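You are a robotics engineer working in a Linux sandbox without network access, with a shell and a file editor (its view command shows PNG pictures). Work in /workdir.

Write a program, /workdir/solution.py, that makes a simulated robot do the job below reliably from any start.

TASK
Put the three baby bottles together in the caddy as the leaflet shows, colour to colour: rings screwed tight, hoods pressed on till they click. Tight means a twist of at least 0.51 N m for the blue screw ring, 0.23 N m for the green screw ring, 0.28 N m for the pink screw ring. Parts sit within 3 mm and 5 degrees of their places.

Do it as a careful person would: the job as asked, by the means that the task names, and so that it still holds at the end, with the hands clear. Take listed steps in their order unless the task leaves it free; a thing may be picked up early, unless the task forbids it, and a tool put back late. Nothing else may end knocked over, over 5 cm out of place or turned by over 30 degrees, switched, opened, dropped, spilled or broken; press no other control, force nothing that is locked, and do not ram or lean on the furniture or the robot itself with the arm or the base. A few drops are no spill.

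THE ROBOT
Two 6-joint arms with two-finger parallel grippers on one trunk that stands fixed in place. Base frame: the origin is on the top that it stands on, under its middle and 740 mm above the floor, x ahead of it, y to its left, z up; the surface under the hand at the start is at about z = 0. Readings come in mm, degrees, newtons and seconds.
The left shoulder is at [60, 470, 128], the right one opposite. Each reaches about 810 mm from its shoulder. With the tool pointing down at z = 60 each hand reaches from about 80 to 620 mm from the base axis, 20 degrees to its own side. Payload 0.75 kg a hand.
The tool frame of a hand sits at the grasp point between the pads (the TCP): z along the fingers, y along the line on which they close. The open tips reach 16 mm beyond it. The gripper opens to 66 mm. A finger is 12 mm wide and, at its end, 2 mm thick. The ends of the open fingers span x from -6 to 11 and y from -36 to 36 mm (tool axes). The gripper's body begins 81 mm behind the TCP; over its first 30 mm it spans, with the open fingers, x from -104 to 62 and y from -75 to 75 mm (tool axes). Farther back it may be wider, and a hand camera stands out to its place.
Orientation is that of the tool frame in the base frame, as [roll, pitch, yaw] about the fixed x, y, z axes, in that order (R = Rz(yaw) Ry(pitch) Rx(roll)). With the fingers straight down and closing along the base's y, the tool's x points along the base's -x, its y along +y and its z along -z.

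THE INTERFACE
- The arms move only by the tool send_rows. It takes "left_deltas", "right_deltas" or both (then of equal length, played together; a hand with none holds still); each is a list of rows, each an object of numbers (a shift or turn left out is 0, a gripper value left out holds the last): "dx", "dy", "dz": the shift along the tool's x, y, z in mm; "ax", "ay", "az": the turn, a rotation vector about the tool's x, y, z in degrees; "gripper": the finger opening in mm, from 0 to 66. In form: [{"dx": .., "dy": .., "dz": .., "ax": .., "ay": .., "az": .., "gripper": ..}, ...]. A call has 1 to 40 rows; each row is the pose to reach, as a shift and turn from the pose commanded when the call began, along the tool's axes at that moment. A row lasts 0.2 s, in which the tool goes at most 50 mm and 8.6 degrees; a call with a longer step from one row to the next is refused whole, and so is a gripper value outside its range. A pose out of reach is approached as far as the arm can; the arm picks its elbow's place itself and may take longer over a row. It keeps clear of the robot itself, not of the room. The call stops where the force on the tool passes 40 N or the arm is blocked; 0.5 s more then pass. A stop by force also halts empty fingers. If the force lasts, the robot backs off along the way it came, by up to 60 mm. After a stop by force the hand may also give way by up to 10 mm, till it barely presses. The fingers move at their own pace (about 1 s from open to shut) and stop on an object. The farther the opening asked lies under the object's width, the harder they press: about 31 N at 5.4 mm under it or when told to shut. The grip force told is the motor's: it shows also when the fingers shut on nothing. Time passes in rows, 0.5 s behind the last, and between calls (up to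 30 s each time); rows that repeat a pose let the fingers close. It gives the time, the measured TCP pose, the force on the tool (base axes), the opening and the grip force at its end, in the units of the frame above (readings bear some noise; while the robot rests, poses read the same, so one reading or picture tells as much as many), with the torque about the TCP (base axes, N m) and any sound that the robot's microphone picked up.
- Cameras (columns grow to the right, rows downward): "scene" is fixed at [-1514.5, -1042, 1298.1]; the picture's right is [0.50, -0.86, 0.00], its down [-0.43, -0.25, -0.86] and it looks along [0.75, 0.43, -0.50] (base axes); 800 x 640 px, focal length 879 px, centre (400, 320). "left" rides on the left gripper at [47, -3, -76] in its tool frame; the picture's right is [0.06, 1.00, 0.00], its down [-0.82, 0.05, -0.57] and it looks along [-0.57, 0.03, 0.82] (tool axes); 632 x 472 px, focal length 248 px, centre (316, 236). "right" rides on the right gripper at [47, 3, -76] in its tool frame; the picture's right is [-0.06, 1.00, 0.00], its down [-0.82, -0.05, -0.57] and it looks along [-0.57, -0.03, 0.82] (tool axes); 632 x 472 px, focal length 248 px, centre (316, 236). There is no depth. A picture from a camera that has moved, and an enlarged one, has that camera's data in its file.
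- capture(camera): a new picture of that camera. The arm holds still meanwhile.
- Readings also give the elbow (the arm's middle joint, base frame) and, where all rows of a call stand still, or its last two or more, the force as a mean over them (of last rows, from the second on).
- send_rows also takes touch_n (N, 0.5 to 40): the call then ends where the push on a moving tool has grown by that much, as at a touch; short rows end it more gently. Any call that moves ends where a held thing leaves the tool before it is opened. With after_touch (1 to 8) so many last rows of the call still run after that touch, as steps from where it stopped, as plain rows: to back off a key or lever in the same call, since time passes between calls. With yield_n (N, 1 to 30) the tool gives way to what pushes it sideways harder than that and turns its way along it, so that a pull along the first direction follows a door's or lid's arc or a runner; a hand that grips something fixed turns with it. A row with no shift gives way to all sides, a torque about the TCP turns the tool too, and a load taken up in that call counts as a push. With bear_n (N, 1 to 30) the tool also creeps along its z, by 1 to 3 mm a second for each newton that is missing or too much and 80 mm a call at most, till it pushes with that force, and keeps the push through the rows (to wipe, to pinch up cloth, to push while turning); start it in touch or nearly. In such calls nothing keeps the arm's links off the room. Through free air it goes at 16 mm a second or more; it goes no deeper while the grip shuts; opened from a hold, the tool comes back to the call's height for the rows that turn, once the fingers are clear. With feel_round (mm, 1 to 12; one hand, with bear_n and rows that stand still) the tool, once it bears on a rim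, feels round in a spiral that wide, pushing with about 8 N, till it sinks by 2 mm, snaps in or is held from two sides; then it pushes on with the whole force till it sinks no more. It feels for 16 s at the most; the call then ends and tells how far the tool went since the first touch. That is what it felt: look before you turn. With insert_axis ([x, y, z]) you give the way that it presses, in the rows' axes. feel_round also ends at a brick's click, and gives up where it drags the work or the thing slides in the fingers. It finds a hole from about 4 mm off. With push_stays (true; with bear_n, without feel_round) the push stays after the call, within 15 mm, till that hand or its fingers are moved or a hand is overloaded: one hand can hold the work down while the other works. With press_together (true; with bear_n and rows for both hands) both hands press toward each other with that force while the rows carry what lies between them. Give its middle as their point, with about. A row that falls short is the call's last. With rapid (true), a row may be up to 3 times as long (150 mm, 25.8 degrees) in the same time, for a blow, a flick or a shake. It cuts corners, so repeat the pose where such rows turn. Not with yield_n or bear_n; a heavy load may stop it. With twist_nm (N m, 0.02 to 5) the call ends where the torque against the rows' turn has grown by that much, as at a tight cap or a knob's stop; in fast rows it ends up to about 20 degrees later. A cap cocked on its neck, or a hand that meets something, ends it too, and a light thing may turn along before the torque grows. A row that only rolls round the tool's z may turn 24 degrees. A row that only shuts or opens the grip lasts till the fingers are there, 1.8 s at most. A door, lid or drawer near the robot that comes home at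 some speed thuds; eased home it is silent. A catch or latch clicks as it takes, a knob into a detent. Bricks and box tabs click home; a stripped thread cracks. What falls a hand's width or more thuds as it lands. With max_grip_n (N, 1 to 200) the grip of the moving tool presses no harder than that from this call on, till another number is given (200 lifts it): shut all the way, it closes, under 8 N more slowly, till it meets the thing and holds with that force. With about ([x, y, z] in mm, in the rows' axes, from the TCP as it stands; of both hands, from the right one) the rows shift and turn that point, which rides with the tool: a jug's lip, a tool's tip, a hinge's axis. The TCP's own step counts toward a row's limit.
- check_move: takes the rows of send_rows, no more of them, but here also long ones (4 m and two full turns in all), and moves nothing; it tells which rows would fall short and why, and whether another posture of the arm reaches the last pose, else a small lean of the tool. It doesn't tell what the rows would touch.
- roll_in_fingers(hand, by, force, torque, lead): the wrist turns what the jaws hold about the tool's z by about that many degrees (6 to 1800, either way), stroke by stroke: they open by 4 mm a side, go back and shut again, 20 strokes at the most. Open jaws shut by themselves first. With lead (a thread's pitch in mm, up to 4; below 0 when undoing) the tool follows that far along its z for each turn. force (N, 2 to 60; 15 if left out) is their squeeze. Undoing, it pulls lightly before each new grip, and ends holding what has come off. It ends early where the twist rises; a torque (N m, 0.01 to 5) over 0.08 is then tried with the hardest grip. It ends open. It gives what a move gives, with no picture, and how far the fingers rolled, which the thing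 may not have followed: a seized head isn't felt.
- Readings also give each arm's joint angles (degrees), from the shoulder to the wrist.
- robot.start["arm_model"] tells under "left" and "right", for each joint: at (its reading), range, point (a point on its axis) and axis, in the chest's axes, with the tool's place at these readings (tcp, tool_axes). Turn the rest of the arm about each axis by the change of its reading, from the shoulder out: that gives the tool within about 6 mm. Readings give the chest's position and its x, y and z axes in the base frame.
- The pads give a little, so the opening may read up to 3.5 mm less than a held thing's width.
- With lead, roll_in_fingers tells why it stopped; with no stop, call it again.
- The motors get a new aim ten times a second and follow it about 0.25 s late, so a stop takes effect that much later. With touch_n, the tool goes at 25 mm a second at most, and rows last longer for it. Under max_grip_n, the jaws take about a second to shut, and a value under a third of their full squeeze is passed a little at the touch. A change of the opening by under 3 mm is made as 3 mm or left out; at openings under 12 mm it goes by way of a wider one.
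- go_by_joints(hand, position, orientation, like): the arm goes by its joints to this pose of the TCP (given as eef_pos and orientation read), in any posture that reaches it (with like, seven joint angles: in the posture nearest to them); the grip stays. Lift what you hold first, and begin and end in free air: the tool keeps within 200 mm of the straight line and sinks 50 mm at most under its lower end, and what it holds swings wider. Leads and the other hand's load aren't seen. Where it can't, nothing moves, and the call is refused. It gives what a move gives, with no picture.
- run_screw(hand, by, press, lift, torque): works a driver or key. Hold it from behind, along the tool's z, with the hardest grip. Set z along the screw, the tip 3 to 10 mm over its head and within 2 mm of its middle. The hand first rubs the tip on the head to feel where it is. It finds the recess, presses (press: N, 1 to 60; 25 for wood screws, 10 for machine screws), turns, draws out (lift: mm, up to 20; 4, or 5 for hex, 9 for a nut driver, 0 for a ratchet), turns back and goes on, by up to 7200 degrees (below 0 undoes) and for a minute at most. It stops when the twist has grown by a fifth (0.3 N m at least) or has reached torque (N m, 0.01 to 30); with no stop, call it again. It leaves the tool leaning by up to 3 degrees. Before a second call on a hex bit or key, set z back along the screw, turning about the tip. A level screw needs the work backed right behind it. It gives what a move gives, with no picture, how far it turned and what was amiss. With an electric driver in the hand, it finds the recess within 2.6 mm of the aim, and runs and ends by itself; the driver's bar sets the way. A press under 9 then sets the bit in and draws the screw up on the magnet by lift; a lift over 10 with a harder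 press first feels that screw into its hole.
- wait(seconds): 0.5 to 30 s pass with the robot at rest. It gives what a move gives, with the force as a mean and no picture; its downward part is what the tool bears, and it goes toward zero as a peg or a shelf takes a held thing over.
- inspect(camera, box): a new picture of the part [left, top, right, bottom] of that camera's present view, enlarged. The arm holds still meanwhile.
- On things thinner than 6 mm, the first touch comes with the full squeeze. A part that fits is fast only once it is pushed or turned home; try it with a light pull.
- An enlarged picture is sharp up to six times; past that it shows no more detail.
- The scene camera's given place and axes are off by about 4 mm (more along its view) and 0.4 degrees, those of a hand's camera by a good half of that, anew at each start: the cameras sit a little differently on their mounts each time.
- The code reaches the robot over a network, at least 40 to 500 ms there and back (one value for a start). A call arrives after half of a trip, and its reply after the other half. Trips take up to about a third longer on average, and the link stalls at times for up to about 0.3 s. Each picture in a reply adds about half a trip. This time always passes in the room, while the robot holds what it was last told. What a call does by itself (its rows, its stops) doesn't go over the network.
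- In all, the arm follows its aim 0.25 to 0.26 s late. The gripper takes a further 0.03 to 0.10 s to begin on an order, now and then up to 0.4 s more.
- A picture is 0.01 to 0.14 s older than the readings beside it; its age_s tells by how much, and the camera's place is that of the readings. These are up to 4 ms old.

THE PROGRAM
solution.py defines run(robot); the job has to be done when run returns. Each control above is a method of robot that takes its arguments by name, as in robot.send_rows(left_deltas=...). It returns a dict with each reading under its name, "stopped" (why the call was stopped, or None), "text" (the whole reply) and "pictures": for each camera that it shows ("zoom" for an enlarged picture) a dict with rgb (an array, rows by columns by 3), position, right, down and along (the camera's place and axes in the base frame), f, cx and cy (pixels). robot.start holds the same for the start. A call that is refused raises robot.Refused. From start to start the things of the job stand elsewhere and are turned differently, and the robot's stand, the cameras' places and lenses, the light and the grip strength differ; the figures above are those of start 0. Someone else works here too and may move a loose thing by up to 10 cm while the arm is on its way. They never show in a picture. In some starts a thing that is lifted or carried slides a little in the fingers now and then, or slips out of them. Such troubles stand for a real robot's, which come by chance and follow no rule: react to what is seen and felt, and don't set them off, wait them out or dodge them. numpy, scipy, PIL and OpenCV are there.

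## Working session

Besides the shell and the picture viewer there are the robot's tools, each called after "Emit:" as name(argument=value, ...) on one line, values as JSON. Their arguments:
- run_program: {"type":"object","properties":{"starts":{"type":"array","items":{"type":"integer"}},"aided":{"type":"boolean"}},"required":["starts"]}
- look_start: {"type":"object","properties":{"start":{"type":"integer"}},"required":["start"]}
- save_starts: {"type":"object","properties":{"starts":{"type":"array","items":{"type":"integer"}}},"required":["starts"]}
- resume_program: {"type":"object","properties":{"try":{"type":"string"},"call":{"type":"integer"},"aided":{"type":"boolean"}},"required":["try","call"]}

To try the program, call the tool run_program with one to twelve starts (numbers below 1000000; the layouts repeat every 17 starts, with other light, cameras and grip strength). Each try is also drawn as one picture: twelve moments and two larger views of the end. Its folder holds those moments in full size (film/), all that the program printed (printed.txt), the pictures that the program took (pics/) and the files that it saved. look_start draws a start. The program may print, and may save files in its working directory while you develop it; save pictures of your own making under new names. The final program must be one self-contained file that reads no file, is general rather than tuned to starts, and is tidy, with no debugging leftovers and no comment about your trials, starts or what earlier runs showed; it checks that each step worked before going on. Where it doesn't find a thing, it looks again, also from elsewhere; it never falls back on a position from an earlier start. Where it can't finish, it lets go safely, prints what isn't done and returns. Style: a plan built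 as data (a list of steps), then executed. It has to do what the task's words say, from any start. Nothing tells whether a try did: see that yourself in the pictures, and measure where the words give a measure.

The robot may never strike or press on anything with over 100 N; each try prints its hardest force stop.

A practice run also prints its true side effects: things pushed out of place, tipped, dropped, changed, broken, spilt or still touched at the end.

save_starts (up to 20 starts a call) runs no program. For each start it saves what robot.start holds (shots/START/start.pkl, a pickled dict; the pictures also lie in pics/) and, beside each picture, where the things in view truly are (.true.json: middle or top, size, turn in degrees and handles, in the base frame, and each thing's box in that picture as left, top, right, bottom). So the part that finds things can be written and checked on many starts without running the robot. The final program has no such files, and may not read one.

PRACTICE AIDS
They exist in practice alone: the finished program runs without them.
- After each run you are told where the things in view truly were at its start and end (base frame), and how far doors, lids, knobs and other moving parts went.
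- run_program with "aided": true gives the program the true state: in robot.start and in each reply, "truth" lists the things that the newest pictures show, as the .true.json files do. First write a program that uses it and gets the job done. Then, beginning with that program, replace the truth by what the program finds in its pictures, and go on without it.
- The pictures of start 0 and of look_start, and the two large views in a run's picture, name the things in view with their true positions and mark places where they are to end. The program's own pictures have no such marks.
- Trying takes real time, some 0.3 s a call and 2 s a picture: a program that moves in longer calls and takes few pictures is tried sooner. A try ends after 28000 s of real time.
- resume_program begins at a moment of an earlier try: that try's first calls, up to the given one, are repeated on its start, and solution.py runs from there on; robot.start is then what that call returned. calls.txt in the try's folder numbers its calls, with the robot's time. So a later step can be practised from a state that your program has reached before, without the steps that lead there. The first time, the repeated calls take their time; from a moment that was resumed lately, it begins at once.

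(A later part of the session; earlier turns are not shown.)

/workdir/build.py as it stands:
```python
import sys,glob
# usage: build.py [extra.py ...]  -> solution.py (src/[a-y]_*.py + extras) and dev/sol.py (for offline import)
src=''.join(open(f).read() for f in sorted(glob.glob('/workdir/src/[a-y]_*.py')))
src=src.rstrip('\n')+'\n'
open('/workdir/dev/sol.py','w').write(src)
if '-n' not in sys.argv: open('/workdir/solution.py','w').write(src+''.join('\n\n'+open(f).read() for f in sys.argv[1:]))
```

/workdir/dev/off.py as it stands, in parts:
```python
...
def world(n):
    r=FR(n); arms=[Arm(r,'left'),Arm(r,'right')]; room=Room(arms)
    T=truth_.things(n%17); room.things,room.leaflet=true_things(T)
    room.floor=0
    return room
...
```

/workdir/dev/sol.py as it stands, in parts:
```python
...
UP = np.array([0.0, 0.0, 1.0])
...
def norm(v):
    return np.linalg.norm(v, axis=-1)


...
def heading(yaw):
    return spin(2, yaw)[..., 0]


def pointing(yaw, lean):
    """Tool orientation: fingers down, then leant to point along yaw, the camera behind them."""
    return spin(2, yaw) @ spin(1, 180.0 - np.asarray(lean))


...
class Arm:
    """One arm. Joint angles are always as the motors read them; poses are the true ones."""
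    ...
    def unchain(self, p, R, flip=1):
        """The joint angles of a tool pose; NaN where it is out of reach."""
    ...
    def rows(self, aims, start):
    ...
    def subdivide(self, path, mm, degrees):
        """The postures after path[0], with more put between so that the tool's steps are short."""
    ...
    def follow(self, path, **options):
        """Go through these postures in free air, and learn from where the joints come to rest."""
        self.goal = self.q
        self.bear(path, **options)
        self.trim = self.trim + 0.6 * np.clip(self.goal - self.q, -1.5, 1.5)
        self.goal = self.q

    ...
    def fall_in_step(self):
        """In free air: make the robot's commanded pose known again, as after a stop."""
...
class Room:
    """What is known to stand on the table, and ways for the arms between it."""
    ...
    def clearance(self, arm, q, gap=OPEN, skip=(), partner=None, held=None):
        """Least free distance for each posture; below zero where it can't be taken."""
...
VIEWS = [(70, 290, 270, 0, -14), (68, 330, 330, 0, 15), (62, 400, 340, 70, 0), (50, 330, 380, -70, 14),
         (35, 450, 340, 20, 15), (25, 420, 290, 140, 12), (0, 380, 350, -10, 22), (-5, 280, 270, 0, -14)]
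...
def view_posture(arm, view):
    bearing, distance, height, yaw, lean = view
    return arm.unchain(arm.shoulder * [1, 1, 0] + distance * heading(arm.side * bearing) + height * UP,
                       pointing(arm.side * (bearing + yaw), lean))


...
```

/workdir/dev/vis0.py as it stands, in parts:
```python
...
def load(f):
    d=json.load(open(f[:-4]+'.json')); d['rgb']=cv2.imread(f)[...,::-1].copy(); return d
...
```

```bash
cd /workdir; sed -n 331,620p src/f_job.py; cat src/g_plan.py; cat dev/spy.py dev/h1.py dev/off.py dev/lg.py dev/see.py
```

```text
        fit = picture.fit(things, self.room.standing(*things) + picture.held, give=(6, 6, 0.5), sway=(0.2, 0.2, 5))
        if not fit.good:
            for thing in [stack[0] for stack in self.stacks.values()] if things[0].kind == "cup" else things:
                thing.lost = True
            self.notice_caddy(picture)
            raise Trouble(f"the {things[0]} is not where it was")
        self.shift(things, fit)

    @staticmethod
    def shift(things, fit):
        shift = (fit.thing.base - things[0].base) * [1, 1, 0]
        for thing, found in zip(things, fit.things):
            thing.base, thing.lost = thing.base + shift, False
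            if thing.tilt > 20:
                thing.axis = found.axis

    def see_load(self, arm, picture):
        """Measure how the part sits in the fingers: as it was gripped, or slid and swung."""
        def fit(swung, mm):
            guess = arm.in_hand.moved(0, spin(1, swung), PINCH).moved(*picture.tool)
            return picture.fit([guess], give=(mm, 0.4, mm), sway=(0.7, 1.5 * mm, 0.7), frame=picture.tool[1])

        arm.in_hand.dent = np.array([0, max(1 - arm.gap / HANDLING[arm.load.kind].soft, 0), 0])
        best = fit(0, 0.7)
        if best.support < 0.85:
            slid = max((fit(swung, 4) for swung in (0, -12, 12, -25, 25, -45, 45)), key=lambda fit: fit.support)
            best = slid if slid.support > best.support + 0.1 else best
        if not best.good:
            raise Trouble(f"the {arm.load} is not seen in the fingers")
        arm.in_hand, picture.held = in_tool(best.thing, *picture.tool), [best.thing]

    def check_top(self, arm, stack):
        """By slanting pictures: whether the top part of a stack sits in its place."""
        top, eyes = stack[-1], []
        for _ in range(3):
            self.go(arm, self.planner.viewpoint(arm, stack[1].at(100 if len(stack) > 2 else 60), 185, (20, 30), eyes))
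            picture = self.look(arm)
            eyes.append(picture.eye)
            self.locate(picture, stack)
            fit = picture.fit([top], self.room.standing(top), give=(1, 1, 4), sway=(3, 3, 0))
            if (fit.support > (0.7 if top.kind == "teat" else 0.45) and fit.thing.tilt < 5
                    and norm(fit.thing.middle - top.middle) < 3):
                return True
        return False

    # -- picking and placing

    def seat(self, thing, stack):
        return Thing(thing.kind, thing.colour, [*stack[-1].base[:2], PLATE_TOP + HANDLING[thing.kind].seat])

    def pick(self, arm, thing, lean):
        yaw = self.planner.best_yaw(arm, self.planner.pick_ease(arm, thing, lean), grasp(thing, YAWS, lean))
        self.go(arm, arm.solve(*backed(*grasp(thing, yaw, lean), BACK)))
        for distance, leeway in ((35, 15), (8, 5)):
            before = thing.moved(0)
            self.locate(self.look(arm), [thing])
            if norm(thing.base - before.base) > leeway or angle_between(thing.axis, before.axis) > 20:
                raise Trouble(f"the {thing} has moved")
            p, R = grasp(thing, yaw, lean)
            arm.line(*backed(p, R, (p - arm.pose()[0]) @ R[:, 2] - 8))
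            arm.line(*backed(p, R, distance))
        arm.settle(p, R, 1.2, 1.5)
        pose = arm.pose()
        arm.grip(0, HANDLING[thing.kind].squeeze)
        self.check_hold(arm, thing)
        arm.load, arm.lean, held = thing, lean, in_tool(thing, *pose)
        arm.in_hand = held.moved([0, -held.at(HANDLING[thing.kind].pinch)[1], 0])
        arm.line(p + 35 * UP, R, 10)

    def check_hold(self, arm, thing):
        low, high = HANDLING[thing.kind].gaps
        if not low < arm.gap < high:
            raise Trouble(f"the {thing} is not in the fingers")

    def poses_at(self, arm, goal, under, yaw=None):
        """The yaw with which to put the load down, and the tool's poses at its goal and over it."""
        if yaw is None:
            ease = self.planner.place_ease(arm, arm.load, goal, under, arm.lean, arm.in_hand)
            yaw = self.planner.best_yaw(arm, ease, place_poses(goal, under, arm.in_hand, YAWS, arm.lean)[1])
        return yaw, *place_poses(goal, under, arm.in_hand, yaw, arm.lean)

    def place(self, arm, stack):
        """Put the load on top of a stack."""
        thing, handling = arm.load, HANDLING[arm.load.kind]
        for _ in range(4):
            before, axis = self.seat(thing, stack), arm.in_hand.axis
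            yaw, _, over = self.poses_at(arm, before, stack)
            self.go(arm, self.planner.peeking(arm, before, stack, *over))
            self.check_hold(arm, thing)
            picture = self.look(arm)
            self.see_load(arm, picture)
            self.locate(picture, stack)
            goal = self.seat(thing, stack)
            if norm(goal.base - before.base) > 10 or angle_between(axis, arm.in_hand.axis) > 10:
                continue
            _, (p, R), over = self.poses_at(arm, goal, stack, yaw)
            arm.line(*over)
            arm.settle(over[0] - 12 * UP, R, 2, 4)
            arm.settle(p + (handling.entry + 7) * UP, R, 0.8, 3)
            if self.set_down(arm, p + handling.drop * UP, R, [1.5, 2.5, 3.5]):
                return self.let_go(arm, goal)
            arm.line(*over)
        raise Trouble(f"the {thing} does not go into its place")

    def lay_down(self, arm, stand):
        """Put the load on the table, to be picked up anew."""
        thing = arm.load
        yaw, _, over = self.poses_at(arm, stand, [])
        self.go(arm, arm.solve(*over))
        with suppress(Trouble):
            self.see_load(arm, self.look(arm))
        _, down, over = self.poses_at(arm, stand, [], yaw)
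        arm.line(*over)
        self.set_down(arm, *down, [])
        self.let_go(arm, stand)
        thing.lost = True

    def set_down(self, arm, p, R, radii):
        """Lower the load; where it catches on a rim, rub it round at these radii until it slips in."""
        for _ in range(20):
            high = arm.pose()[0][2] - p[2]
            step = min(high + 3, 9)
            arm.bear(arm.straight(p + (high - step) * UP, R, 4))
            now = arm.pose()[0][2] - p[2]
            if now < 0 or now < 2.5 and step < 9:
                return True
            if high - now < 0.4 * step:
                if not radii:
                    break
                circle = radii.pop(0) * heading(np.arange(0, 361, 30))
                arm.bear(arm.solve(p + now * UP + np.vstack([circle, 0 * UP]), R), -6 * UP)
        return False

    def let_go(self, arm, place):
        arm.grip(OPEN)
        arm.load.put(place)
        arm.load = arm.in_hand = None
        arm.line(*backed(*arm.pose(), 45))

    def put(self, kind, colour):
        """Add a part to the stack of its colour."""
        stack = self.stacks[colour]
        if stack[-1].kind != kind:
            self.fetch(kind, stack)
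        self.find_lost()
        if not self.check_top(self.busy, stack):
            stack.pop().lost = True
            raise Trouble(f"the {kind} does not sit in its place")

    def fetch(self, kind, stack):
        """Take a part to the top of a stack, by way of other places on the table if need be."""
        for _ in range(5):
            self.find_lost()
            thing = min((t for t in self.loose() if t.kind == kind and t.colour in (stack[0].colour, "cream")),
                        key=lambda t: norm(t.base - stack[0].base))
            goal, grasps = self.seat(thing, stack), self.planner.grasps(thing)
            carry = self.planner.carry(thing, grasps, goal, stack) if thing.tilt < 60 else None
            if carry:
                break
            stand, (arm, lean) = self.planner.relay(thing, grasps, goal, stack)
            self.pick(arm, thing, lean)
            self.lay_down(arm, stand)
        else:
            raise Trouble(f"the {thing} cannot be brought to stand")
        arm, lean = carry
        self.pick(arm, thing, lean)
        self.place(arm, stack)
        stack.append(thing)

    def recover(self):
        """After trouble: get the hand clear and empty."""
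        arm = self.busy
        if arm.load:
            try:
                arm.grip(0, HANDLING[arm.load.kind].squeeze)
                self.check_hold(arm, arm.load)
            except Trouble:
                arm.load.put(arm.in_hand.moved(*arm.pose()))
                arm.load.lost = True
                arm.load = arm.in_hand = None
        if not arm.load:
            arm.relax()
            arm.grip(OPEN)
        p, R = arm.pose()
        if p[2] < 200:
            with suppress(Trouble):
                arm.line(*((p + 45 * UP, R) if arm.load else backed(p, R, 50)))
        if arm.load:
            for spot in self.planner.free_spots(arm.load, p):
                for tilt in RESTS[arm.load.kind]:
                    stand = resting(arm.load.kind, arm.load.colour, spot, tilt)
                    if self.planner.place_ease(arm, arm.load, stand, [], arm.lean, arm.in_hand).max() > CRAMPED:
                        return self.lay_down(arm, stand)
            raise Trouble(f"there is no place to put the {arm.load} down")

    # -- screwing a ring tight

    def take_ring(self, ring, how, yaw):
        how.arm.settle(*grasp(ring, yaw, how.lean), 1.5, 1.5)
        how.arm.grip(0)
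        self.check_hold(how.arm, ring)
        how.arm.relax()

    def run_down(self, ring, how):
        """Turn the ring down its thread, pressing so that the bottle doesn't turn along."""
        arm, floor = how.arm, PLATE_TOP + HANDLING["ring"].seat - THREAD_DEPTH
        left = 360 * (ring.base[2] - floor) / THREAD_LEAD + 70
        while left > 0:
            self.take_ring(ring, how, how.first)
            by = min(left, how.first - how.last)
            path = arm.solve(*wrenched(arm.pose(), ring, UP, 0, sweep(0, by)))
            arm.bear([path[0], *path], -14 * UP)
            arm.relax()
            arm.grip(OPEN - 4)
            left -= by
            ring.base[2] = max(floor, ring.base[2] - by * THREAD_LEAD / 360)
            arm.follow(arm.solve(*grasp(ring, sweep(how.first - by, how.first if left else how.yaw), how.lean)))

    def wrench(self, ring, how):
        """Tilt the bottle until it jams in its cup, and twist the ring; tell whether it got tight."""
        arm, doubt = how.arm, 0.1 + 0.002 * abs(how.lean)     # the joints' friction shows in the torque
        wanted = 1.3 * TIGHT_NM[ring.colour] + doubt
        self.take_ring(ring, how, how.yaw)
        start, twist, torque = arm.pose(), 0.0, 0.0
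        held = lambda tilt, twist: arm.solve(*wrenched(start, ring, how.way, tilt, twist))
        turned = lambda: arm.pose()[1] @ start[1].T
        with suppress(Trouble):
            arm.bear([arm.q] * 2, -15 * UP)
            while torque < wanted and twist < 26:
                arm.bear([held(jamming_tilt(ring), twist)] * 2, 5 * how.way - 20 * UP)
                torque = arm.torque @ turned() @ UP
                twist += np.clip((wanted - torque) / 0.07, 1.5, 4)
        twist = -turn_of(turned())[2]
        arm.bear([held(5, twist), held(0, twist), held(0, twist)], -12 * UP)
        arm.relax()
        arm.grip(OPEN - 4)
        return torque >= wanted

    def tighten(self, kind, colour):
        self.find_lost()
        stack = self.stacks[colour]
        ring, middle = stack[-1], self.stacks["green"][0].base
        row = unit(self.stacks["pink"][0].base - middle)
        inward = [way for way in (row, -row) if way @ (ring.base - middle) < CUP_PITCH / 2]
        how = self.planner.screwing(stack, inward)
        arm, before = how.arm, lambda distance: backed(*grasp(ring, how.first, how.lean), distance)
        self.go(arm, arm.solve(*before(BACK)))
        self.locate(self.look(arm), stack)
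        arm.line(*before(BACK - 10))
        arm.line(*before(8))
        self.run_down(ring, how)
        tight = self.wrench(ring, how)
        arm.line(*backed(*arm.pose(), 45))
        if not (self.check_top(arm, stack) and tight):
            raise Trouble(f"the {ring} is not tight")

    # -- pressing a hood on

    def press(self, kind, colour):
        """Press on the top of a stack with shut fingers, harder and harder, until it clicks."""
        self.find_lost()
        stack = self.stacks[colour]
        arm, yaw, lean = self.planner.pressing(stack)
        hood, above = stack[-1], lambda height: poking(stack[-1], yaw, lean, height)
        self.go(arm, arm.solve(*above(40)))
        self.locate(self.look(arm), stack)
        arm.grip(0, 10)
        arm.settle(*above(10), 1.5, 3)
        for force in range(10, 47, 6):
            try:
                arm.bear([arm.solve(*above(0))] * 2, -force * UP)
            finally:
                hood.clicked |= "snap" in arm.heard
            if hood.clicked:
                break
        arm.line(*above(30))
        arm.grip(OPEN)
        if not (self.check_top(arm, stack) and hood.clicked):
            raise Trouble(f"the {hood} has not clicked on")


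# ---------------------------------------------------------------- the plan

PLAN = ([("look_around",)]
        + [("put", "bottle", colour) for colour in COLOURS]
        + [("put", "teat", colour) for colour in COLOURS]
        + [(action, "ring", colour) for colour in COLOURS for action in ("put", "tighten")]
        + [(action, "hood", colour) for colour in COLOURS for action in ("put", "press")])
ATTEMPTS = 6


def carry_out(job, action, *arguments):
    """Try a step until it has worked; after each failure the hand is got clear and empty."""
    for _ in range(ATTEMPTS):
        try:
            getattr(job, action)(*arguments)
            return True
        except (Trouble, job.robot.Refused) as trouble:
            print(f"{action} {' '.join(arguments)}: {trouble}")
        for _ in range(3):
            with suppress(Trouble, job.robot.Refused):
                job.recover()
                break
    return False


def run(robot):
    job, steps = Job(robot), list(PLAN)
    while steps and carry_out(job, *steps[0]):
        steps.pop(0)
    for arm in (job.busy, job.room.other(job.busy)):
        with suppress(Trouble, robot.Refused):
            job.park(arm)
    print("not done: " + ", ".join(map(" ".join, steps)) if steps else "all three bottles are put together")
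import pickle
np.set_printoptions(precision=2,suppress=True,linewidth=170)
class Spy:
    def __init__(s,r):
        s._r=r; s.start=dict(r.start); s.Refused=r.Refused; s.log=[]; s.truth=r.start.get('truth'); s.n=0; s.pics=[]
    def __getattr__(s,name):
        def f(**k):
            r=getattr(s._r,name)(**k); s.n+=1; s.truth=r.get('truth',s.truth); s.last=r
            pics={c:{a:b for a,b in p.items() if a!='rgb'} for c,p in r.get('pictures',{}).items()}
            s.log.append(dict(n=s.n,name=name,args=k,pics=pics,reply={a:b for a,b in r.items() if a!='pictures'}))
            return r
        return f
    def save(s): pickle.dump(s.log,open('log.pkl','wb'))
    def find(s,name,near=(0,0)):
        return min([t for t in s.truth if all(w in t['name'] for w in name.split())],key=lambda t:norm(np.array(t['centre'][:2])-near[:2]))
import base64,copy,time,traceback,sys
STATE=None
def tname(t): return {'bottle':f'{t.colour} baby bottle','teat':'teat','ring':f'{t.colour} screw ring','hood':f'{t.colour} hood','cup':'caddy'}[t.kind]
def brief(t): return f"{t['centre']} yaw {t['yaw']} tilt {t['tilt']}"
def trace(g,job):
    def tr(t):
        try: return brief(g.find(tname(t),t.base))
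        except Exception: return '?'
    def wrap(cls,name,show):
        f=getattr(cls,name)
        def w(s,*a,**k):
            r=f(s,*a,**k); x=show(s,r,*a,**k)
            if x: print(f'  [{g.n}]',x)
            return r
        setattr(cls,name,w)
    def shot(s,r,things,*a,**k):
        who=sys._getframe(2).f_code.co_name
        if who=='fit': who='see_load'
        if not job.stacks or who not in('see_load','look','locate','check_top') or who=='look' and r.support>=.45: return
        T=lambda t:(t.kind,t.colour,t.base,t.axis,t.dent); a=list(a); others=a[0] if a else ()
        FITS.append(dict(n=g.n,who=who,hand=s.arm.name,q=s.q,gap=s.gap,things=[T(t) for t in things],others=[T(t) for t in others],a=a[1:],k=k,got=[T(t) for t in r.things],sup=r.support,truth=g.truth))
        if who=='see_load' and k['give'][0]>1: return
        return f'fit {things[-1].kind} {who} sup {r.support:.2f} seen {r.seen:.2f} d {(r.thing.middle-things[0].middle).round(1)} -> {r.things[-1].middle.round(1)} tilt {r.thing.tilt:.1f} | {tr(r.things[-1])}'
    wrap(Picture,'fit',shot)
    wrap(Job,'see_load',lambda s,r,arm,p:f'load {p.held[0].middle.round(1)} tilt {p.held[0].tilt:.1f} gap {arm.gap}')
    wrap(Job,'notice',lambda s,r,p,t,o:f'notice {t} {not t.lost} {t.middle.round(1)} axis {t.axis.round(2)} | {tr(t)}')
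    wrap(Job,'pick',lambda s,r,arm,t,lean:f'picked {t} {arm.name} lean {lean} gap {arm.gap} | {tr(t)}')
    wrap(Job,'let_go',lambda s,r,arm,goal:f'placed {goal} at {goal.middle.round(1)} | {tr(goal)}')
    wrap(Job,'look_around',lambda s,r:f'survey {[a.offset.round(1) for a in s.arms]}')
    wrap(Planner,'relay',lambda s,r,t,*a:f'relay {t} tilt {t.tilt:.0f} to {r[0].middle.round()} tilt {r[0].tilt:.0f} by {r[1][0].name} {r[1][1]}')
    wrap(Planner,'screwing',lambda s,r,st,w:f'screwing {r[0].name} lean {r[1]} {r[2]}..{r[3]} wedge {r[4]} {r[5]}')
    wrap(Planner,'pressing',lambda s,r,st:f'pressing {r[0].name} yaw {r[1]} lean {r[2]}')
    def bear(s,r,path,push=0*UP,**k):
        who=sys._getframe(2).f_code.co_name
        if who in WHO:
            t=min((st[1] for st in job.stacks.values()),key=lambda t:norm(t.base-s.pose()[0]))
            try: a,b,c=g.find(t.colour+' ring'),g.find(t.colour+' baby'),g.find('caddy')
            except Exception: return f'{who} push {push.round()} T {s.torque} F {s.force}'
            return f"{who} push {push.round()} T {s.torque} Tz {-s.torque@s.pose()[1][:,2]:.2f} F {s.force} {norm(s.force):.0f} ringz {a['centre'][2]} rel {(a['yaw']-b['yaw'])%360:.0f} byaw {b['yaw']} tilt {b['tilt']} cad {c['centre'][:2]} {c['yaw']} {s.heard}"
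        if who=='set_down': return f'down {len(path)} at {(s.pose()[0]+s.pose()[1]@s.in_hand.base).round(1)} F {s.force} | {tr(s.in_hand.moved(*s.pose()))}'
        if who=='press': return f'press {push[2]} F {s.force} at {s.pose()[0].round(1)} {s.heard}'
    wrap(Arm,'bear',bear)
    wrap(Arm,'read',lambda s,r,reply:(reply.get('heard') or reply.get('stopped')) and f"HEARD {reply.get('heard')} STOP {reply.get('stopped')}")
def flat(job):
    T=job.room.things; ix=lambda t:T.index(t)
    return dict(things=[(t.kind,t.colour,t.base,t.axis) for t in T],lost=[t.lost for t in T],stacks={c:[ix(t) for t in s] for c,s in job.stacks.items()},leaflet=job.room.leaflet,busy=job.arms.index(job.busy),
        arms=[{k:v for k,v in a.__dict__.items() if k not in('robot','load','in_hand')} for a in job.arms])
def unflat(job,S):
    T=job.room.things=[Thing(*t) for t in S['things']]; job.stacks={c:[T[i] for i in s] for c,s in S['stacks'].items()}; job.room.leaflet=S['leaflet']; job.room.floor=0
    for t,l in zip(T,S.get('lost',[])): t.lost=l
    job.busy=job.arms[S.get('busy',0)]
    for a,d in zip(job.arms,S['arms']): a.__dict__.update(d)
def run(robot):
  g=Spy(robot); t0=time.time(); states={}; notes=[]; k=0
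  try:
    if STATE:
        first,g.n,S=pickle.loads(base64.b64decode(STATE))
        Arm.__init__=lambda s,r,n:s.__dict__.update(robot=r,load=None,in_hand=None)
    else: first=0
    job=Job(g); trace(g,job)
    if STATE: unflat(job,S)
    for k,(action,*args) in list(enumerate(PLAN))[first:LAST]:
        print(f'== {k} {action} {args} n={g.n} real {time.time()-t0:.0f}')
        for attempt in range(TRIES):
            if job.stacks and not any(a.load for a in job.arms): states[k+attempt/10]=(g.n,0,copy.deepcopy(flat(job))); pickle.dump(states,open('states.pkl','wb'))
            try: getattr(job,action)(*args); break
            except (Trouble,g.Refused) as e:
                print('TROUBLE',g.n,e); notes.append(f'{k}@{g.n} {str(e)[4:60]}')
                if attempt==TRIES-1 or STOP and STOP in str(e): raise
            for _ in range(3):
                try: job.recover(); break
                except (Trouble,g.Refused) as e: print('TROUBLE in recover',g.n,e); notes.append(f'rec@{g.n} {str(e)[4:60]}')
    for a in job.arms: job.park(a)
    k='DONE'
  except Exception as e: print('TROUBLE',e); traceback.print_exc(file=sys.stdout)
  finally:
    g.save(); pickle.dump(FITS,open('fits.pkl','wb')); print('.'*PAD); print('RESULT',k,'calls',g.n,'real',round(time.time()-t0),notes)
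LAST=99
STOP=None
TRIES=4
PAD=3000
FITS=[]
WHO=('wrench',)
from sol import *
import pickle,truth_
np.set_printoptions(precision=1,suppress=True,linewidth=170)
class FR:
    def __init__(s,n): s.start=pickle.load(open(f'/workdir/shots/{n}/start.pkl','rb'))
def true_things(T):
    out=[];leaf=None
    for t in T:
        w=t['name'].split(); k=w[-1]; p=np.array([*t['centre'][:2],0.])
        if k in SECTIONS: out.append(Thing(k,w[0] if k!='teat' else 'cream',p))
        if k=='caddy': out+=[Thing('cup',c,p+heading(t['yaw'])*84*i+10*UP) for c,i in zip(COLOURS,(-1,0,1))]
        if k=='leaflet': n=heading(t['yaw']+90); leaf=(p-96.5*n,n)
    return out,leaf
def world(n):
    r=FR(n); arms=[Arm(r,'left'),Arm(r,'right')]; room=Room(arms)
    T=truth_.things(n%17); room.things,room.leaflet=true_things(T)
    room.floor=0
    return room
import json,glob
def loadpic(f):
    d=json.load(open(f[:-4]+'.json')); d['rgb']=cv2.imread(f)[...,::-1].copy(); return d
def run_pics(run):
    return [(f.split('_')[-1][:-4],f) for f in sorted(glob.glob(f'/workdir/runs/{run}/pics/*.png')) if 'scene' not in f and '/000_' not in f and 'zoom' not in f]
def run_truth(run):
    out={}
    for l in pickle.load(open(f'/workdir/runs/{run}/log.pkl','rb'))[:56]:
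        for t in l['reply'].get('truth',[]): out.setdefault((t['name'],tuple(t['centre'][:2])),t)
    return list(out.values())
SURV=['025_start4','025_start12']+[f'026_start{n}' for n in (32,33,25,23,18,28)]
def sheet(ims,cols,w,name='v'):
    ims=[cv2.resize(i,(w,w*i.shape[0]//i.shape[1]),interpolation=cv2.INTER_AREA if w<i.shape[1] else cv2.INTER_CUBIC) for i in ims]; h=max(i.shape[0] for i in ims)
    out=np.zeros((h*-(-len(ims)//cols),w*cols,3),np.uint8)
    for k,i in enumerate(ims): out[k//cols*h:k//cols*h+i.shape[0],k%cols*w:k%cols*w+w]=i
    cv2.imwrite(f'/workdir/pics/{name}.png',out[...,::-1])
def survey_pics(run):
    n=int(run.split('start')[1]); r=FR(n); arms={h:Arm(r,h) for h in('left','right')}
    P=[Picture(arms[h],loadpic(f)) for h,f in run_pics(run)[:16]]
    for a in arms.values():
        learn_colours(a,[p for p in P if p.arm is a])
    for p in P: p.classify()
    return arms,P
def show_maps(p):
    m=dict(p.maps,hidden=p.hidden,cream=0*p.hidden); C=dict(pink=(255,60,160),blue=(40,100,255),green=(40,220,40),cream=(200,200,0),wood=(60,35,10),hidden=(0,60,60))
    return np.clip(sum(m[k][...,None]*np.array(c) for k,c in C.items()),0,255).astype(np.uint8)
def draw(p,things,im=None,scale=1,col=(255,255,0)):
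    im=cv2.resize(p.rgb.astype(np.uint8),None,fx=scale,fy=scale,interpolation=cv2.INTER_CUBIC) if im is None else im
    for t in things:
        if (t.middle-p.eye)@p.axes[:,2]<30: continue
        for u in p.project(t.outline(p.eye)[0])*scale:
            if 0<=u[0]<im.shape[1] and 0<=u[1]<im.shape[0]: im[int(u[1]),int(u[0])]=col
    return im
def calibrated(run):
    n=int(run.split('start')[1]); r=FR(n); arms={h:Arm(r,h) for h in('left','right')}
    cal,things,leaf=pickle.load(open(f'/tmp/cal_{run}.pkl','rb'))
    for h,a in arms.items(): a.offset,a.stand,a.mount,a.wood,a.vividness=cal[h]
    P=[Picture(arms[h],loadpic(f)) for h,f in run_pics(run)[:16]]
    for p in P: p.classify()
    room=Room(list(arms.values())); room.things=[t.copy() for t in things]; room.leaflet=leaf; room.floor=0
    return room,P

Thing.copy=lambda t:t.moved(0)
def restore(run,k):
    S=pickle.load(open(f'/workdir/runs/{run}/states.pkl','rb'))[k][2]; job=Job(FR(int(run.split('start')[1])) if False else FR(0))
    T=job.room.things=[Thing(*t) for t in S['things']]; job.stacks={c:[T[i] for i in s] for c,s in S['stacks'].items()}; job.room.leaflet=S['leaflet']; job.room.floor=0
    for a,d in zip(job.arms,S['arms']): a.__dict__.update(d)
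    return job
def pic(job,run,i,gap=66):
    h,f=run_pics(run)[i]; a=job.arms[h=='right']; a.gap=gap; p=Picture(a,loadpic(f)); p.classify(); return p
def moves(run,arms):
    """replay the log: yields (n, arm, q before, aims, q after, log entry)"""
    for l in pickle.load(open(f'/workdir/runs/{run}/log.pkl','rb')):
        if l['name']=='go_by_joints':
            a=arms[l['args']['hand']=='right']; a.aim=np.delete(l['args']['like'],2); a.read(l['reply'])
        if l['name']=='send_rows':
            h=[k.split('_')[0] for k in l['args'] if k.endswith('deltas')][0]; a=arms[h=='right']; q0=a.q; p0,R0=a.chain(a.aim)[:2]
            rows=np.array([[r[k] for k in('dx','dy','dz','ax','ay','az')] for r in l['args'][h+'_deltas']])
            aims=np.vstack([a.aim,a.unchain(p0+rows[:,:3]@R0.T,R0@turn(rows[:,3:]))]); a.aim=aims[-1]; a.read(l['reply'])
            yield l['n'],a,q0,aims,a.q,l
def context(run,n):
    st=pickle.load(open(f'/workdir/runs/{run}/states.pkl','rb')); k=max(k for k in st if st[k][0]<=n)
    job=restore(run,k); job.planner=Planner(job.room)
    for t,l in zip(job.room.things,st[k][2].get('lost',[])): t.lost=l
    L={l['n']:l for l in pickle.load(open(f'/workdir/runs/{run}/log.pkl','rb'))}
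    last=max((m for m in L if m<=n and 'left_eef_pos' in L[m]['reply']),default=None)
    if last:
        for a in job.arms: a.read(L[last]['reply'])
    return job,L
def shot(run,n):
    job,L=context(run,n); caps=[m for m in L if L[m]['name']=='capture']
    h,fn=run_pics(run)[-len(caps):][caps.index(n)]; p=Picture(job.arms[h=='right'],loadpic(fn)); p.classify()
    return job,p,[f for f in pickle.load(open(f'/workdir/runs/{run}/fits.pkl','rb')) if f['n']==n]
def zoom(p,things,centre,half=90,scale=3):
    im=draw(p,things,scale=scale); im=cv2.copyMakeBorder(im,*[half*scale]*4,0); c=(np.clip(p.project(centre),0,2*p.centre)*scale).astype(int)
    return im[c[1]:c[1]+2*half*scale,c[0]:c[0]+2*half*scale]
import sys; sys.path.insert(0,'/workdir/dev')
from off import *
run=sys.argv[1]; lo,hi=int(sys.argv[2]),int(sys.argv[3]); name=sys.argv[4] if len(sys.argv)>4 else None
st=pickle.load(open(f'/workdir/runs/{run}/states.pkl','rb')); job=restore(run,min(st))
np.set_printoptions(precision=1)
for l in pickle.load(open(f'/workdir/runs/{run}/log.pkl','rb')):
    if not lo<=l['n']<=hi: continue
    h=[k.split('_')[0] for k in l['args'] if k.endswith('deltas')]
    if l['name']=='send_rows':
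        a=job.arms[h[0]=='right']; a.read(l['reply']); rows=l['args'][h[0]+'_deltas']; p,R=a.pose()
        tt=[(t['centre'],t['tilt']) for t in l['reply'].get('truth',[]) if name and all(w in t['name'] for w in name.split())]
        print(l['n'],h[0][0],len(rows),'p',p,'q',a.q,'F',a.force,'gap',a.gap,tt,l['reply']['stopped'] or '',a.heard)
    else: print(l['n'],l['name'],l['reply']['text'][:100] if l['name']=='check_move' else '')
import sys; sys.path.insert(0,'/workdir/dev')
from off import *
# see.py who half run:n ...   overlay of the best fit of that kind
who,half=sys.argv[1],int(sys.argv[2]); ims=[]
for a in sys.argv[3:]:
    run,n=a.split(':'); job,p,F=shot(run,int(n)); F=[f for f in F if f['who']==who]
    print(a,[round(f['sup'],2) for f in F])
    for f in ([F[0]] if len(F)==1 else [F[0],max(F[1:],key=lambda f:f['sup'])]):
        T=[Thing(*t) for t in f['got']]; ims.append(zoom(p,T,T[-1].middle,half))
sheet(ims,min(len(ims),4),330)
```

```bash
cd /workdir; for n in 102 105 108 113; do echo "=== $n"; grep -n "TROUBLE\|RESULT\|^==" runs/043_start$n/printed.txt | cut -c1-260 | tail -22; done
```

```text
=== 102
17:== 2 put ['bottle', 'green'] n=83 real 707
31:== 3 put ['bottle', 'pink'] n=111 real 768
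45:== 4 put ['teat', 'blue'] n=139 real 811
57:== 5 put ['teat', 'green'] n=165 real 861
69:== 6 put ['teat', 'pink'] n=191 real 906
81:== 7 put ['ring', 'blue'] n=215 real 961
99:== 8 tighten ['ring', 'blue'] n=246 real 1036
112:== 9 put ['ring', 'green'] n=289 real 1204
124:== 10 tighten ['ring', 'green'] n=313 real 1260
141:== 11 put ['ring', 'pink'] n=358 real 1457
153:== 12 tighten ['ring', 'pink'] n=386 real 1527
165:== 13 put ['hood', 'blue'] n=445 real 1779
177:== 14 press ['hood', 'blue'] n=474 real 1850
185:== 15 put ['hood', 'green'] n=487 real 1881
197:== 16 press ['hood', 'green'] n=514 real 1949
204:== 17 put ['hood', 'pink'] n=529 real 1985
206:TROUBLE 538 the right hand was stopped: out of reach
208:TROUBLE 547 the right hand was stopped: out of reach
210:TROUBLE 556 the right hand was stopped: out of reach
212:TROUBLE 565 the right hand was stopped: out of reach
213:TROUBLE the right hand was stopped: out of reach
244:RESULT 17 calls 565 real 2051 ['17@538 right hand was stopped: out of reach', '17@547 right hand was stopped: out of reach', '17@556 right hand was stopped: out of reach', '17@565 right hand was stopped: out of reach']
=== 105
1:== 0 look_around [] n=0 real 0
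3:== 1 put ['bottle', 'blue'] n=56 real 657
17:== 2 put ['bottle', 'green'] n=81 real 709
31:== 3 put ['bottle', 'pink'] n=108 real 762
34:TROUBLE 117 the right hand was stopped: out of reach
37:TROUBLE 130 the right hand was stopped: out of reach
40:TROUBLE 143 the right hand was stopped: out of reach
43:TROUBLE 156 the right hand was stopped: out of reach
44:TROUBLE the right hand was stopped: out of reach
78:RESULT 3 calls 156 real 826 ['3@117 right hand was stopped: out of reach', '3@130 right hand was stopped: out of reach', '3@143 right hand was stopped: out of reach', '3@156 right hand was stopped: out of reach']
=== 108
1:== 0 look_around [] n=0 real 0
3:== 1 put ['bottle', 'blue'] n=56 real 468
18:== 2 put ['bottle', 'green'] n=83 real 734
32:== 3 put ['bottle', 'pink'] n=112 real 791
47:== 4 put ['teat', 'blue'] n=141 real 849
59:== 5 put ['teat', 'green'] n=168 real 899
75:TROUBLE 198 the teat does not sit in its place
76:TROUBLE 205 the left hand cannot reach there
77:TROUBLE 212 the left hand cannot reach there
78:TROUBLE 219 the left hand cannot reach there
79:TROUBLE the left hand cannot reach there
111:RESULT 5 calls 219 real 964 ['5@198 teat does not sit in its place', '5@205 left hand cannot reach there', '5@212 left hand cannot reach there', '5@219 left hand cannot reach there']
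=== 113
1:== 0 look_around [] n=0 real 0
3:== 1 put ['bottle', 'blue'] n=56 real 449
17:== 2 put ['bottle', 'green'] n=82 real 713
31:== 3 put ['bottle', 'pink'] n=111 real 766
45:== 4 put ['teat', 'blue'] n=143 real 833
56:== 5 put ['teat', 'green'] n=172 real 886
72:TROUBLE 202 the teat does not sit in its place
85:== 6 put ['teat', 'pink'] n=233 real 988
99:== 7 put ['ring', 'blue'] n=268 real 1067
111:== 8 tighten ['ring', 'blue'] n=295 real 1123
126:TROUBLE 342 the blue ring is not tight
138:== 9 put ['ring', 'green'] n=377 real 1402
150:== 10 tighten ['ring', 'green'] n=406 real 1472
164:== 11 put ['ring', 'pink'] n=451 real 1656
176:== 12 tighten ['ring', 'pink'] n=478 real 1716
180:TROUBLE cannot convert float NaN to integer
203:RESULT 12 calls 484 real 1728 ['5@202 teat does not sit in its place', '8@342 blue ring is not tight']
```

```bash
cd /workdir; python3 dev/lg.py 043_start105 98 125 "pink baby" | cut -c1-330; python3 - <<'E'
import pickle
L=pickle.load(open('/workdir/runs/043_start105/log.pkl','rb'))
for l in L:
    if l['n'] in (107,108,109): print(l['n'],l['name'],l['reply']['text'][:900]); print()
E
```

```text
98 r 2 p [275.1  -4.7 117.6] q [ 57.8  27.8  74.5  19.5  73.4 -75.9] F [1.9 3.6 5.4] gap 48.0 [([52.0, -313.0, 53.0], 0)]  
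99 r 2 p [275.   -5.5 115.7] q [ 57.7  27.9  74.6  19.5  73.4 -75.9] F [1.9 3.7 3.9] gap 48.0 [([52.0, -313.0, 53.0], 0)]  
100 r 4 p [275.4  -5.9 107.2] q [ 57.7  28.5  75.3  19.4  72.5 -76.3] F [1.7 4.2 5.2] gap 48.0 [([52.0, -313.0, 53.0], 0)]  
101 r 4 p [275.9  -6.4  98.9] q [ 57.7  28.8  76.3  19.5  71.2 -76.7] F [2.2 3.4 5. ] gap 48.0 [([52.0, -313.0, 53.0], 0)]  
102 r 4 p [276.   -6.8  90.1] q [ 57.6  29.2  77.4  19.8  69.8 -77.5] F [2.2 2.4 5.4] gap 48.0 [([52.0, -313.0, 53.0], 0)]  
103 r 3 p [275.7  -5.8  85.7] q [ 57.6  29.5  77.9  20.1  68.9 -77.9] F [ 4.5  3.9 11.4] gap 48.0 [([52.0, -313.0, 53.0], 0)]  
104 r 1 p [275.6  -5.5  85.8] q [ 57.6  29.5  78.   20.2  68.7 -77.9] F [1.1 1.3 0.9] gap 66.0 [([52.0, -313.0, 53.0], 0)]  
105 r 5 p [286.3 -19.2 129.3] q [ 55.7  26.3  74.7  19.5  75.6 -77.1] F [-2.3 -1.5 -7.9] gap 66.0 [([52.0, -313.0, 53.0], 0)]  
106 check_move every row is in reach
107 r 3 p [323.3 -70.8 119.8] q [ 48.6  23.2  81.2  19.3  75.  -85.3] F [12.5 13.8  0.6] gap 66.0 [([52.0, -313.0, 53.0], 0)]  
108 capture 
109 check_move every row is in reach
110 r 10 p [  77.6 -306.6  137.3] q [  64.6  -28.1  137.    14.8   84.8 -127.2] F [4.8 8.3 1.8] gap 66.0 [([52.0, -313.0, 53.0], 0)]  
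111 capture 
112 r 2 p [  74.4 -307.5  130.1] q [  65.1  -28.   138.4   15.2   83.2 -127. ] F [1.4 1.5 5.4] gap 66.0 [([52.0, -313.0, 53.0], 0)]  
113 r 3 p [  67.6 -309.7  109.6] q [  66.9  -27.4  142.2   15.6   78.3 -126.7] F [2.  0.3 6.3] gap 66.0 [([52.0, -313.0, 53.0], 0)]  
114 capture 
115 r 2 p [  63.5 -309.2  102.7] q [  68.2  -26.6  143.1   15.9   76.7 -126. ] F [1.9 0.8 6.2] gap 66.0 [([52.0, -313.0, 53.0], 0)]  
116 r 3 p [  57.5 -310.1   84. ] q [  69.6  -25.1  146.1   16.8   71.8 -126.7] F [1.8 0.1 7.2] gap 66.0 [([52.0, -313.0, 53.0], 0)]  
117 r 2 p [  57.4 -310.2   81.9] q [  69.6  -24.9  146.4   16.9   71.3 -126.8] F [2.5 1.2 6.7] gap 66.0 [([52.0, -313.0, 53.0], 0)]  
118 r 2 p [  56.5 -310.1   81.8] q [  69.7  -24.8  146.4   17.1   71.3 -126.8] F [-0.5 -2.3 -0.8] gap 66.0 [([52.0, -313.0, 53.0], 0)]  
119 r 1 p [  56.5 -310.    81.8] q [  69.8  -24.8  146.4   17.1   71.3 -126.8] F [-1.7 -1.5  0.1] gap 66.0 [([52.0, -313.0, 53.0], 0)]  
120 r 5 p [  72.6 -307.2  128.4] q [  65.   -27.4  138.6   15.8   83.2 -128. ] F [-1.6  0.4 -8.3] gap 66.0 [([52.0, -313.0, 53.0], 0)]  
121 go_by_joints 
122 check_move every row is in reach
123 r 2 p [  76.9 -308.   137.6] q [  64.7  -28.4  137.1   14.8   85.  -127.1] F [-0.6  1.6 -8.6] gap 66.0 [([52.0, -313.0, 53.0], 0)]  
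124 capture 
125 r 2 p [  74.6 -307.1  130. ] q [  65.3  -28.   138.4   15.1   83.1 -127. ] F [2.  0.1 5.5] gap 66.0 [([52.0, -313.0, 53.0], 0)]  
107 send_rows time_s: 163.2
left_eef_pos: [337.3, 494.5, 267.0]
left_orientation: [-179.8, -15.1, -175.2]
left_contact_force: [-0.2, -0.4, 0.2]
left_torque: [0.03, 0.01, -0.05]
left_finger_gap: 66.0
left_grasp_force: 0.1
left_joint angles: [-5.1, -5.3, 0.0, 90.0, 0.2, 110.4, -0.3]
left_elbow: [92.0, 473.1, 432.3]
right_eef_pos: [321.7, -76.3, 116.3]
right_orientation: [178.2, 18.6, -51.3]
right_contact_force: [12.5, 13.8, 0.6]
right_torque: [-0.14, 0.31, 0.08]
right_finger_gap: 66.0
right_grasp_force: 0.0
right_joint angles: [48.7, 23.2, 0.0, 81.2, 19.3, 75.0, -85.3]
right_elbow: [173.8, -340.0, 380.1]
right joints allow a turn about the tool's z of: [260.0, -90.0]
chest position: [0.0, -0.0, 128.0]
chest axes: [[1.0, 0.0, 0.0], [0.0, 1.0, 0.0], [0.0, 0.0, 1.0]]

108 capture taken

109 check_move every row is in reach
```

```bash
cd /workdir; python3 - <<'E'
import pickle
for run,ns in (('043_start105',(117,118)),('043_start102',(537,538))):
  L=pickle.load(open(f'/workdir/runs/{run}/log.pkl','rb'))
  for l in L:
    if l['n'] in ns: print(l['n'],l['name'],l['reply']['text'][:1200]); print()
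E
cat dev/t6.py; cat dev/truth_.py; python3 - <<'E'
import sys; sys.path.insert(0,'/workdir/dev')
from off import *
for n in range(17):
    r=world(n); a=r.arms
    d=[(min(norm((t.base-x.shoulder)[:2]) for x in a),str(t),t.base[:2]) for t in r.things]
    d.sort(key=lambda x:x[0]); print(n,[(round(x[0]),x[1],x[2]) for x in d[:2]], 'mast',sorted((round(norm(t.base[:2])),str(t)) for t in r.things)[0])
E
```

```text
117 send_rows time_s: 176.4
left_eef_pos: [337.3, 494.5, 266.9]
left_orientation: [-179.8, -15.1, -175.2]
left_contact_force: [-1.1, -0.7, -0.2]
left_torque: [0.01, 0.0, 0.02]
left_finger_gap: 66.0
left_grasp_force: 0.0
left_joint angles: [-5.1, -5.3, 0.0, 90.0, 0.2, 110.4, -0.3]
left_elbow: [92.0, 473.1, 432.3]
right_eef_pos: [58.3, -316.5, 80.4]
right_orientation: [177.6, 19.8, 8.7]
right_contact_force: [2.5, 1.2, 6.7]
right_torque: [-0.29, 0.06, 0.12]
right_finger_gap: 66.0
right_grasp_force: 0.0
right_joint angles: [69.7, -24.9, 0.0, 146.4, 16.8, 71.3, -126.7]
right_elbow: [35.1, -538.0, 424.9]
right hand out of reach, approached as far as the arm can: row 1 (row 1: the arm would meet the robot's body; short by 6.0 mm and 0.0 degrees)
right joints allow a turn about the tool's z of: [20.0, -40.0]
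chest position: [0.0, -0.0, 128.0]
chest axes: [[1.0, 0.0, 0.0], [0.0, 1.0, 0.0], [0.0, 0.0, 1.0]]

118 send_rows time_s: 177.8
left_eef_pos: [337.3, 494.5, 266.9]
left_orientation: [-179.8, -15.1, -175.2]
left_contact_force: [0.1, 0.4, -0.6]
left_torque: [0.0, -0.01, 0.04]
left_finger_gap: 66.0
left_grasp_force: 0.1
left_joint angles: [-5.1, -5.3, 0.0, 90.0, 0.2, 110.4, -0.3]
left_elbow: [92.0, 473.1, 432.3]
right_eef_pos: [57.4, -316.4, 80.3]
right_orientation: [177.6, 20.0, 8.8]
right_contact_force: [-0.5, -2.3, -0.8]
right_torque: [0.15, -0.23, 0.0]
right_finger_gap: 66.0
right_grasp_force: 0.2
right_joint angles: [69.8, -24.9, 0.0, 146.5, 17.1, 71.3, -126.8]
right_elbow: [35.1, -538.0, 424.9]
right joints allow a turn about the tool's z of: [300.0, -40.0]
chest position: [0.0, -0.0, 128.0]
chest axes: [[1.0, 0.0, 0.0], [0.0, 1.0, 0.0], [0.0, 0.0, 1.0]]

537 send_rows time_s: 1031.4
left_eef_pos: [336.0, 494.3, 269.8]
left_orientation: [179.9, -14.1, -174.6]
left_contact_force: [5.7, 0.1, 1.5]
left_torque: [-0.08, -0.11, 0.03]
left_finger_gap: 65.9
left_grasp_force: 0.1
left_joint angles: [-5.0, -6.1, 0.0, 90.2, 0.0, 110.1, 0.4]
left_elbow: [86.9, 472.0, 433.0]
right_eef_pos: [102.6, -323.7, 71.6]
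right_orientation: [-179.0, 17.2, 29.3]
right_contact_force: [-0.5, 1.9, 5.7]
right_torque: [-0.36, 0.14, 0.13]
right_finger_gap: 65.7
right_grasp_force: 0.0
right_joint angles: [60.9, -21.0, 0.0, 144.9, 10.4, 70.7, -152.9]
right_elbow: [35.0, -516.1, 428.9]
right joints allow a turn about the tool's z of: [320.0, -20.0]
chest position: [0.0, -0.0, 127.9]
chest axes: [[1.0, 0.0, 0.0], [0.0, 1.0, 0.0], [0.0, 0.0, 1.0]]

538 send_rows time_s: 1032.7
left_eef_pos: [335.9, 494.3, 269.8]
left_orientation: [179.9, -14.1, -174.6]
left_contact_force: [4.8, 0.3, 0.5]
left_torque: [-0.01, -0.16, 0.01]
left_finger_gap: 65.9
left_grasp_force: 0.0
left_joint angles: [-5.0, -6.1, 0.0, 90.2, 0.0, 110.1, 0.4]
left_elbow: [86.9, 472.0, 433.0]
right_eef_pos: [98.8, -325.3, 60.4]
right_orientation: [-178.9, 17.3, 29.2]
right_contact_force: [2.4, 0.5, 6.7]
right_torque: [-0.33, 0.15, 0.13]
right_finger_gap: 65.7
right_grasp_force: 0.1
right_joint angles: [61.5, -20.0, 0.0, 146.7, 10.9, 67.8, -152.9]
right_elbow: [38.0, -510.8, 430.0]
right hand out of reach, approached as far as the arm can: row 2 (row 2: the arm would meet the robot's body; short by 9.0 mm and 0.0 degrees)
right joints allow a turn about the tool's z of: [0.0, -20.0]
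chest position: [0.0, -0.0, 127.9]
chest axes: [[1.0, 0.0, 0.0], [0.0, 1.0, 0.0], [0.0, 0.0, 1.0]]

import sys,time; sys.path.insert(0,'/workdir/dev')
from off import *
for n in (map(int,sys.argv[1:]) if sys.argv[1:] else range(17)):
    room=world(n); job=Job(FR(n)); job.room=room; job.arms=room.arms; P=job.planner=Planner(room)
    job.stacks={t.colour:[t] for t in room.things if t.kind=='cup'}; out=[]; t0=time.time()
    for action,kind,colour in PLAN:
        stack=job.stacks[colour]
        if action=="tighten":
            if stack[-1].kind!="ring": continue
            ring, middle = stack[-1], job.stacks["green"][0].base
            row = unit(job.stacks["pink"][0].base - middle)
            ways = [way for way in (row, -row) if way @ (ring.base - middle) < CUP_PITCH / 2]
            try:
                arm,lean,*stroke,yaw,way=P.screwing(stack,ways); t=wrenched(grasp(ring,yaw-10,lean),ring,way,jamming_tilt(ring),0)
                out.append(f'<{arm.name[0]}{lean} {stroke[0]-stroke[-1]:.0f} sk{np.degrees(np.arcsin(abs(heading(yaw-10)@way))):.0f} e{room.ease(arm,[t],gap=44,skip=stack):.0f} r{norm(t[0]-200*t[1][:,2]-arm.shoulder):.0f}>')
            except Trouble: out.append('<FAIL>')
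            ring.base[2]-=6; continue
        thing=min([t for t in job.loose() if t.kind==kind and t.colour in(colour,'cream')],key=lambda t:norm(t.base-stack[0].base),default=None)
        if thing is None: out.append('-'); continue
        goal=job.seat(thing,stack); s=''; G=P.grasps(thing)
        c=P.carry(thing,G,goal,stack)
        if not c:
            try:
                stand,(a,l)=P.relay(thing,G,goal,stack); s=f'[{a.name[0]}{l} {P.pick_ease(a,thing,l).max():.0f}]'; thing.put(stand); c=P.carry(thing,P.grasps(thing),goal,stack)
            except Trouble as e: s='FAIL'
        if c: a,l=c; s+=f'{a.name[0]}{l}:{P.pick_ease(a,thing,l).max():.0f}/{P.place_ease(a,thing,goal,stack,l).max():.0f}'
        out.append(s); thing.put(goal); stack.append(thing)
    print(n,round(time.time()-t0),job.stacks['green'][0].base[:2],' '.join(out),flush=True)
import json,glob,pickle
def things(s):
    out={}
    for c in ['scene','left','right']:
        for t in json.load(open(f'/workdir/shots/{s}/pics/000_{c}.true.json'))['things']:
            out[(t['name'],tuple(t['centre']))]=t
    return list(out.values())
if __name__=='__main__':
  for s in range(17):
    T=things(s)
    st=pickle.load(open(f'/workdir/shots/{s}/start.pkl','rb'))
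    print('==',s,len(T),'L',st['left_eef_pos'],'R',st['right_eef_pos'],'cam',st['pictures']['scene']['position'],st['pictures']['scene']['f'],st['pictures']['left']['f'],st['pictures']['right']['f'])
    print('  ', '; '.join(f"{t['name'].replace('baby ','').replace('screw ','').replace('bottle hood','hood').replace('bottle teat','teat')} {int(t['centre'][0])},{int(t['centre'][1])}"+(f" yaw {t['yaw']} {t['size']}" if 'caddy' in t['name'] or 'leaf' in t['name'] else '')+(f" TILT{t['tilt']}" if t['tilt'] else '') for t in sorted(T,key=lambda t:t['name'].split()[-1])))
    print('  ',set((t['name'].split()[-1],tuple(t['size']),t['foot_top_z'][0]) for t in T if 'caddy' not in t['name'] and 'leaf' not in t['name']))
0 [(134, 'pink hood', array([  88., -339.])), (170, 'teat', array([111., 308.]))] mast (174, 'pink cup')
1 [(172, 'blue bottle', array([ 211., -388.])), (184, 'blue hood', array([ 186., -604.]))] mast (181, 'green ring')
2 [(228, 'blue bottle', array([  68., -242.])), (236, 'teat', array([243., 321.]))] mast (214, 'blue hood')
3 [(142, 'teat', array([175., 386.])), (157, 'pink bottle', array([  52., -313.]))] mast (189, 'blue cup')
4 [(168, 'blue bottle', array([ 147., -326.])), (221, 'green ring', array([280., 494.]))] mast (175, 'green bottle')
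5 [(228, 'teat', array([279., 407.])), (298, 'teat', array([358., 469.]))] mast (213, 'teat')
6 [(169, 'teat', array([ 97., 305.])), (224, 'green hood', array([ 152., -266.]))] mast (122, 'blue cup')
7 [(164, 'green hood', array([ 224., -466.])), (238, 'pink hood', array([  69., -232.]))] mast (159, 'green ring')
8 [(144, 'pink bottle', array([ 157., -364.])), (182, 'teat', array([223., 390.]))] mast (131, 'blue cup')
9 [(153, 'green hood', array([ 213., -458.])), (204, 'green ring', array([104., 271.]))] mast (193, 'blue hood')
10 [(146, 'pink ring', array([141., 348.])), (237, 'green bottle', array([ 271., -361.]))] mast (144, 'pink hood')
11 [(175, 'blue ring', array([101., 300.])), (201, 'blue hood', array([  50., -269.]))] mast (116, 'blue bottle')
12 [(133, 'green hood', array([ 193., -468.])), (219, 'pink bottle', array([ 240., -346.]))] mast (183, 'pink cup')
13 [(206, 'green hood', array([ 122., -274.])), (219, 'teat', array([239., 344.]))] mast (147, 'blue cup')
14 [(257, 'blue hood', array([ 229., -277.])), (303, 'pink hood', array([ 346., -369.]))] mast (193, 'green bottle')
15 [(166, 'blue bottle', array([ 172., -347.])), (211, 'green hood', array([ 269., -444.]))] mast (100, 'pink ring')
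16 [(200, 'blue bottle', array([  38., -271.])), (208, 'blue hood', array([ 202., -622.]))] mast (111, 'pink ring')
```

```bash
cd /workdir; cat > dev/x4.py <<'E'
import pickle,re
def run(robot):
    arm=Arm(robot,'right'); rng=np.random.default_rng(0); out=[]
    arms=[Arm(robot,'left'),arm]; room=Room(arms); room.floor=0
    arm.fall_in_step(); arm.follow(arm.subdivide([arm.q,view_posture(arm,VIEWS[-1])],40,7))
    while len(out)<700:
        b=rng.uniform(-50,95); r=rng.uniform(110,260); z=rng.uniform(15,140)
        p=arm.shoulder*[1,1,0]+r*heading(b)+z*UP; R=pointing(rng.uniform(0,360),rng.uniform(-30,40))
        q=arm.unchain(p,R)
        if not room.clearance(arm,q)[0]>0: continue
        up=arm.unchain(arm.shoulder*[1,1,0]+(r+100)*heading(b)+(z+120)*UP,R)
        if not room.clearance(arm,up)[0]>0: continue
        path=list(np.linspace(arm.aim,up,12)[1:])+list(np.linspace(up,q,26)[1:])
        try: t=robot.check_move(right_deltas=arm.rows(path,arm.aim))['text']
        except robot.Refused as e: t='REF '+str(e)
        out.append((np.array(path),t))
    pickle.dump(out,open('probe.pkl','wb'))
    print(sum('every row' in t for _,t in out))
E
python3 build.py dev/x4.py
```

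```text
(no output)
```

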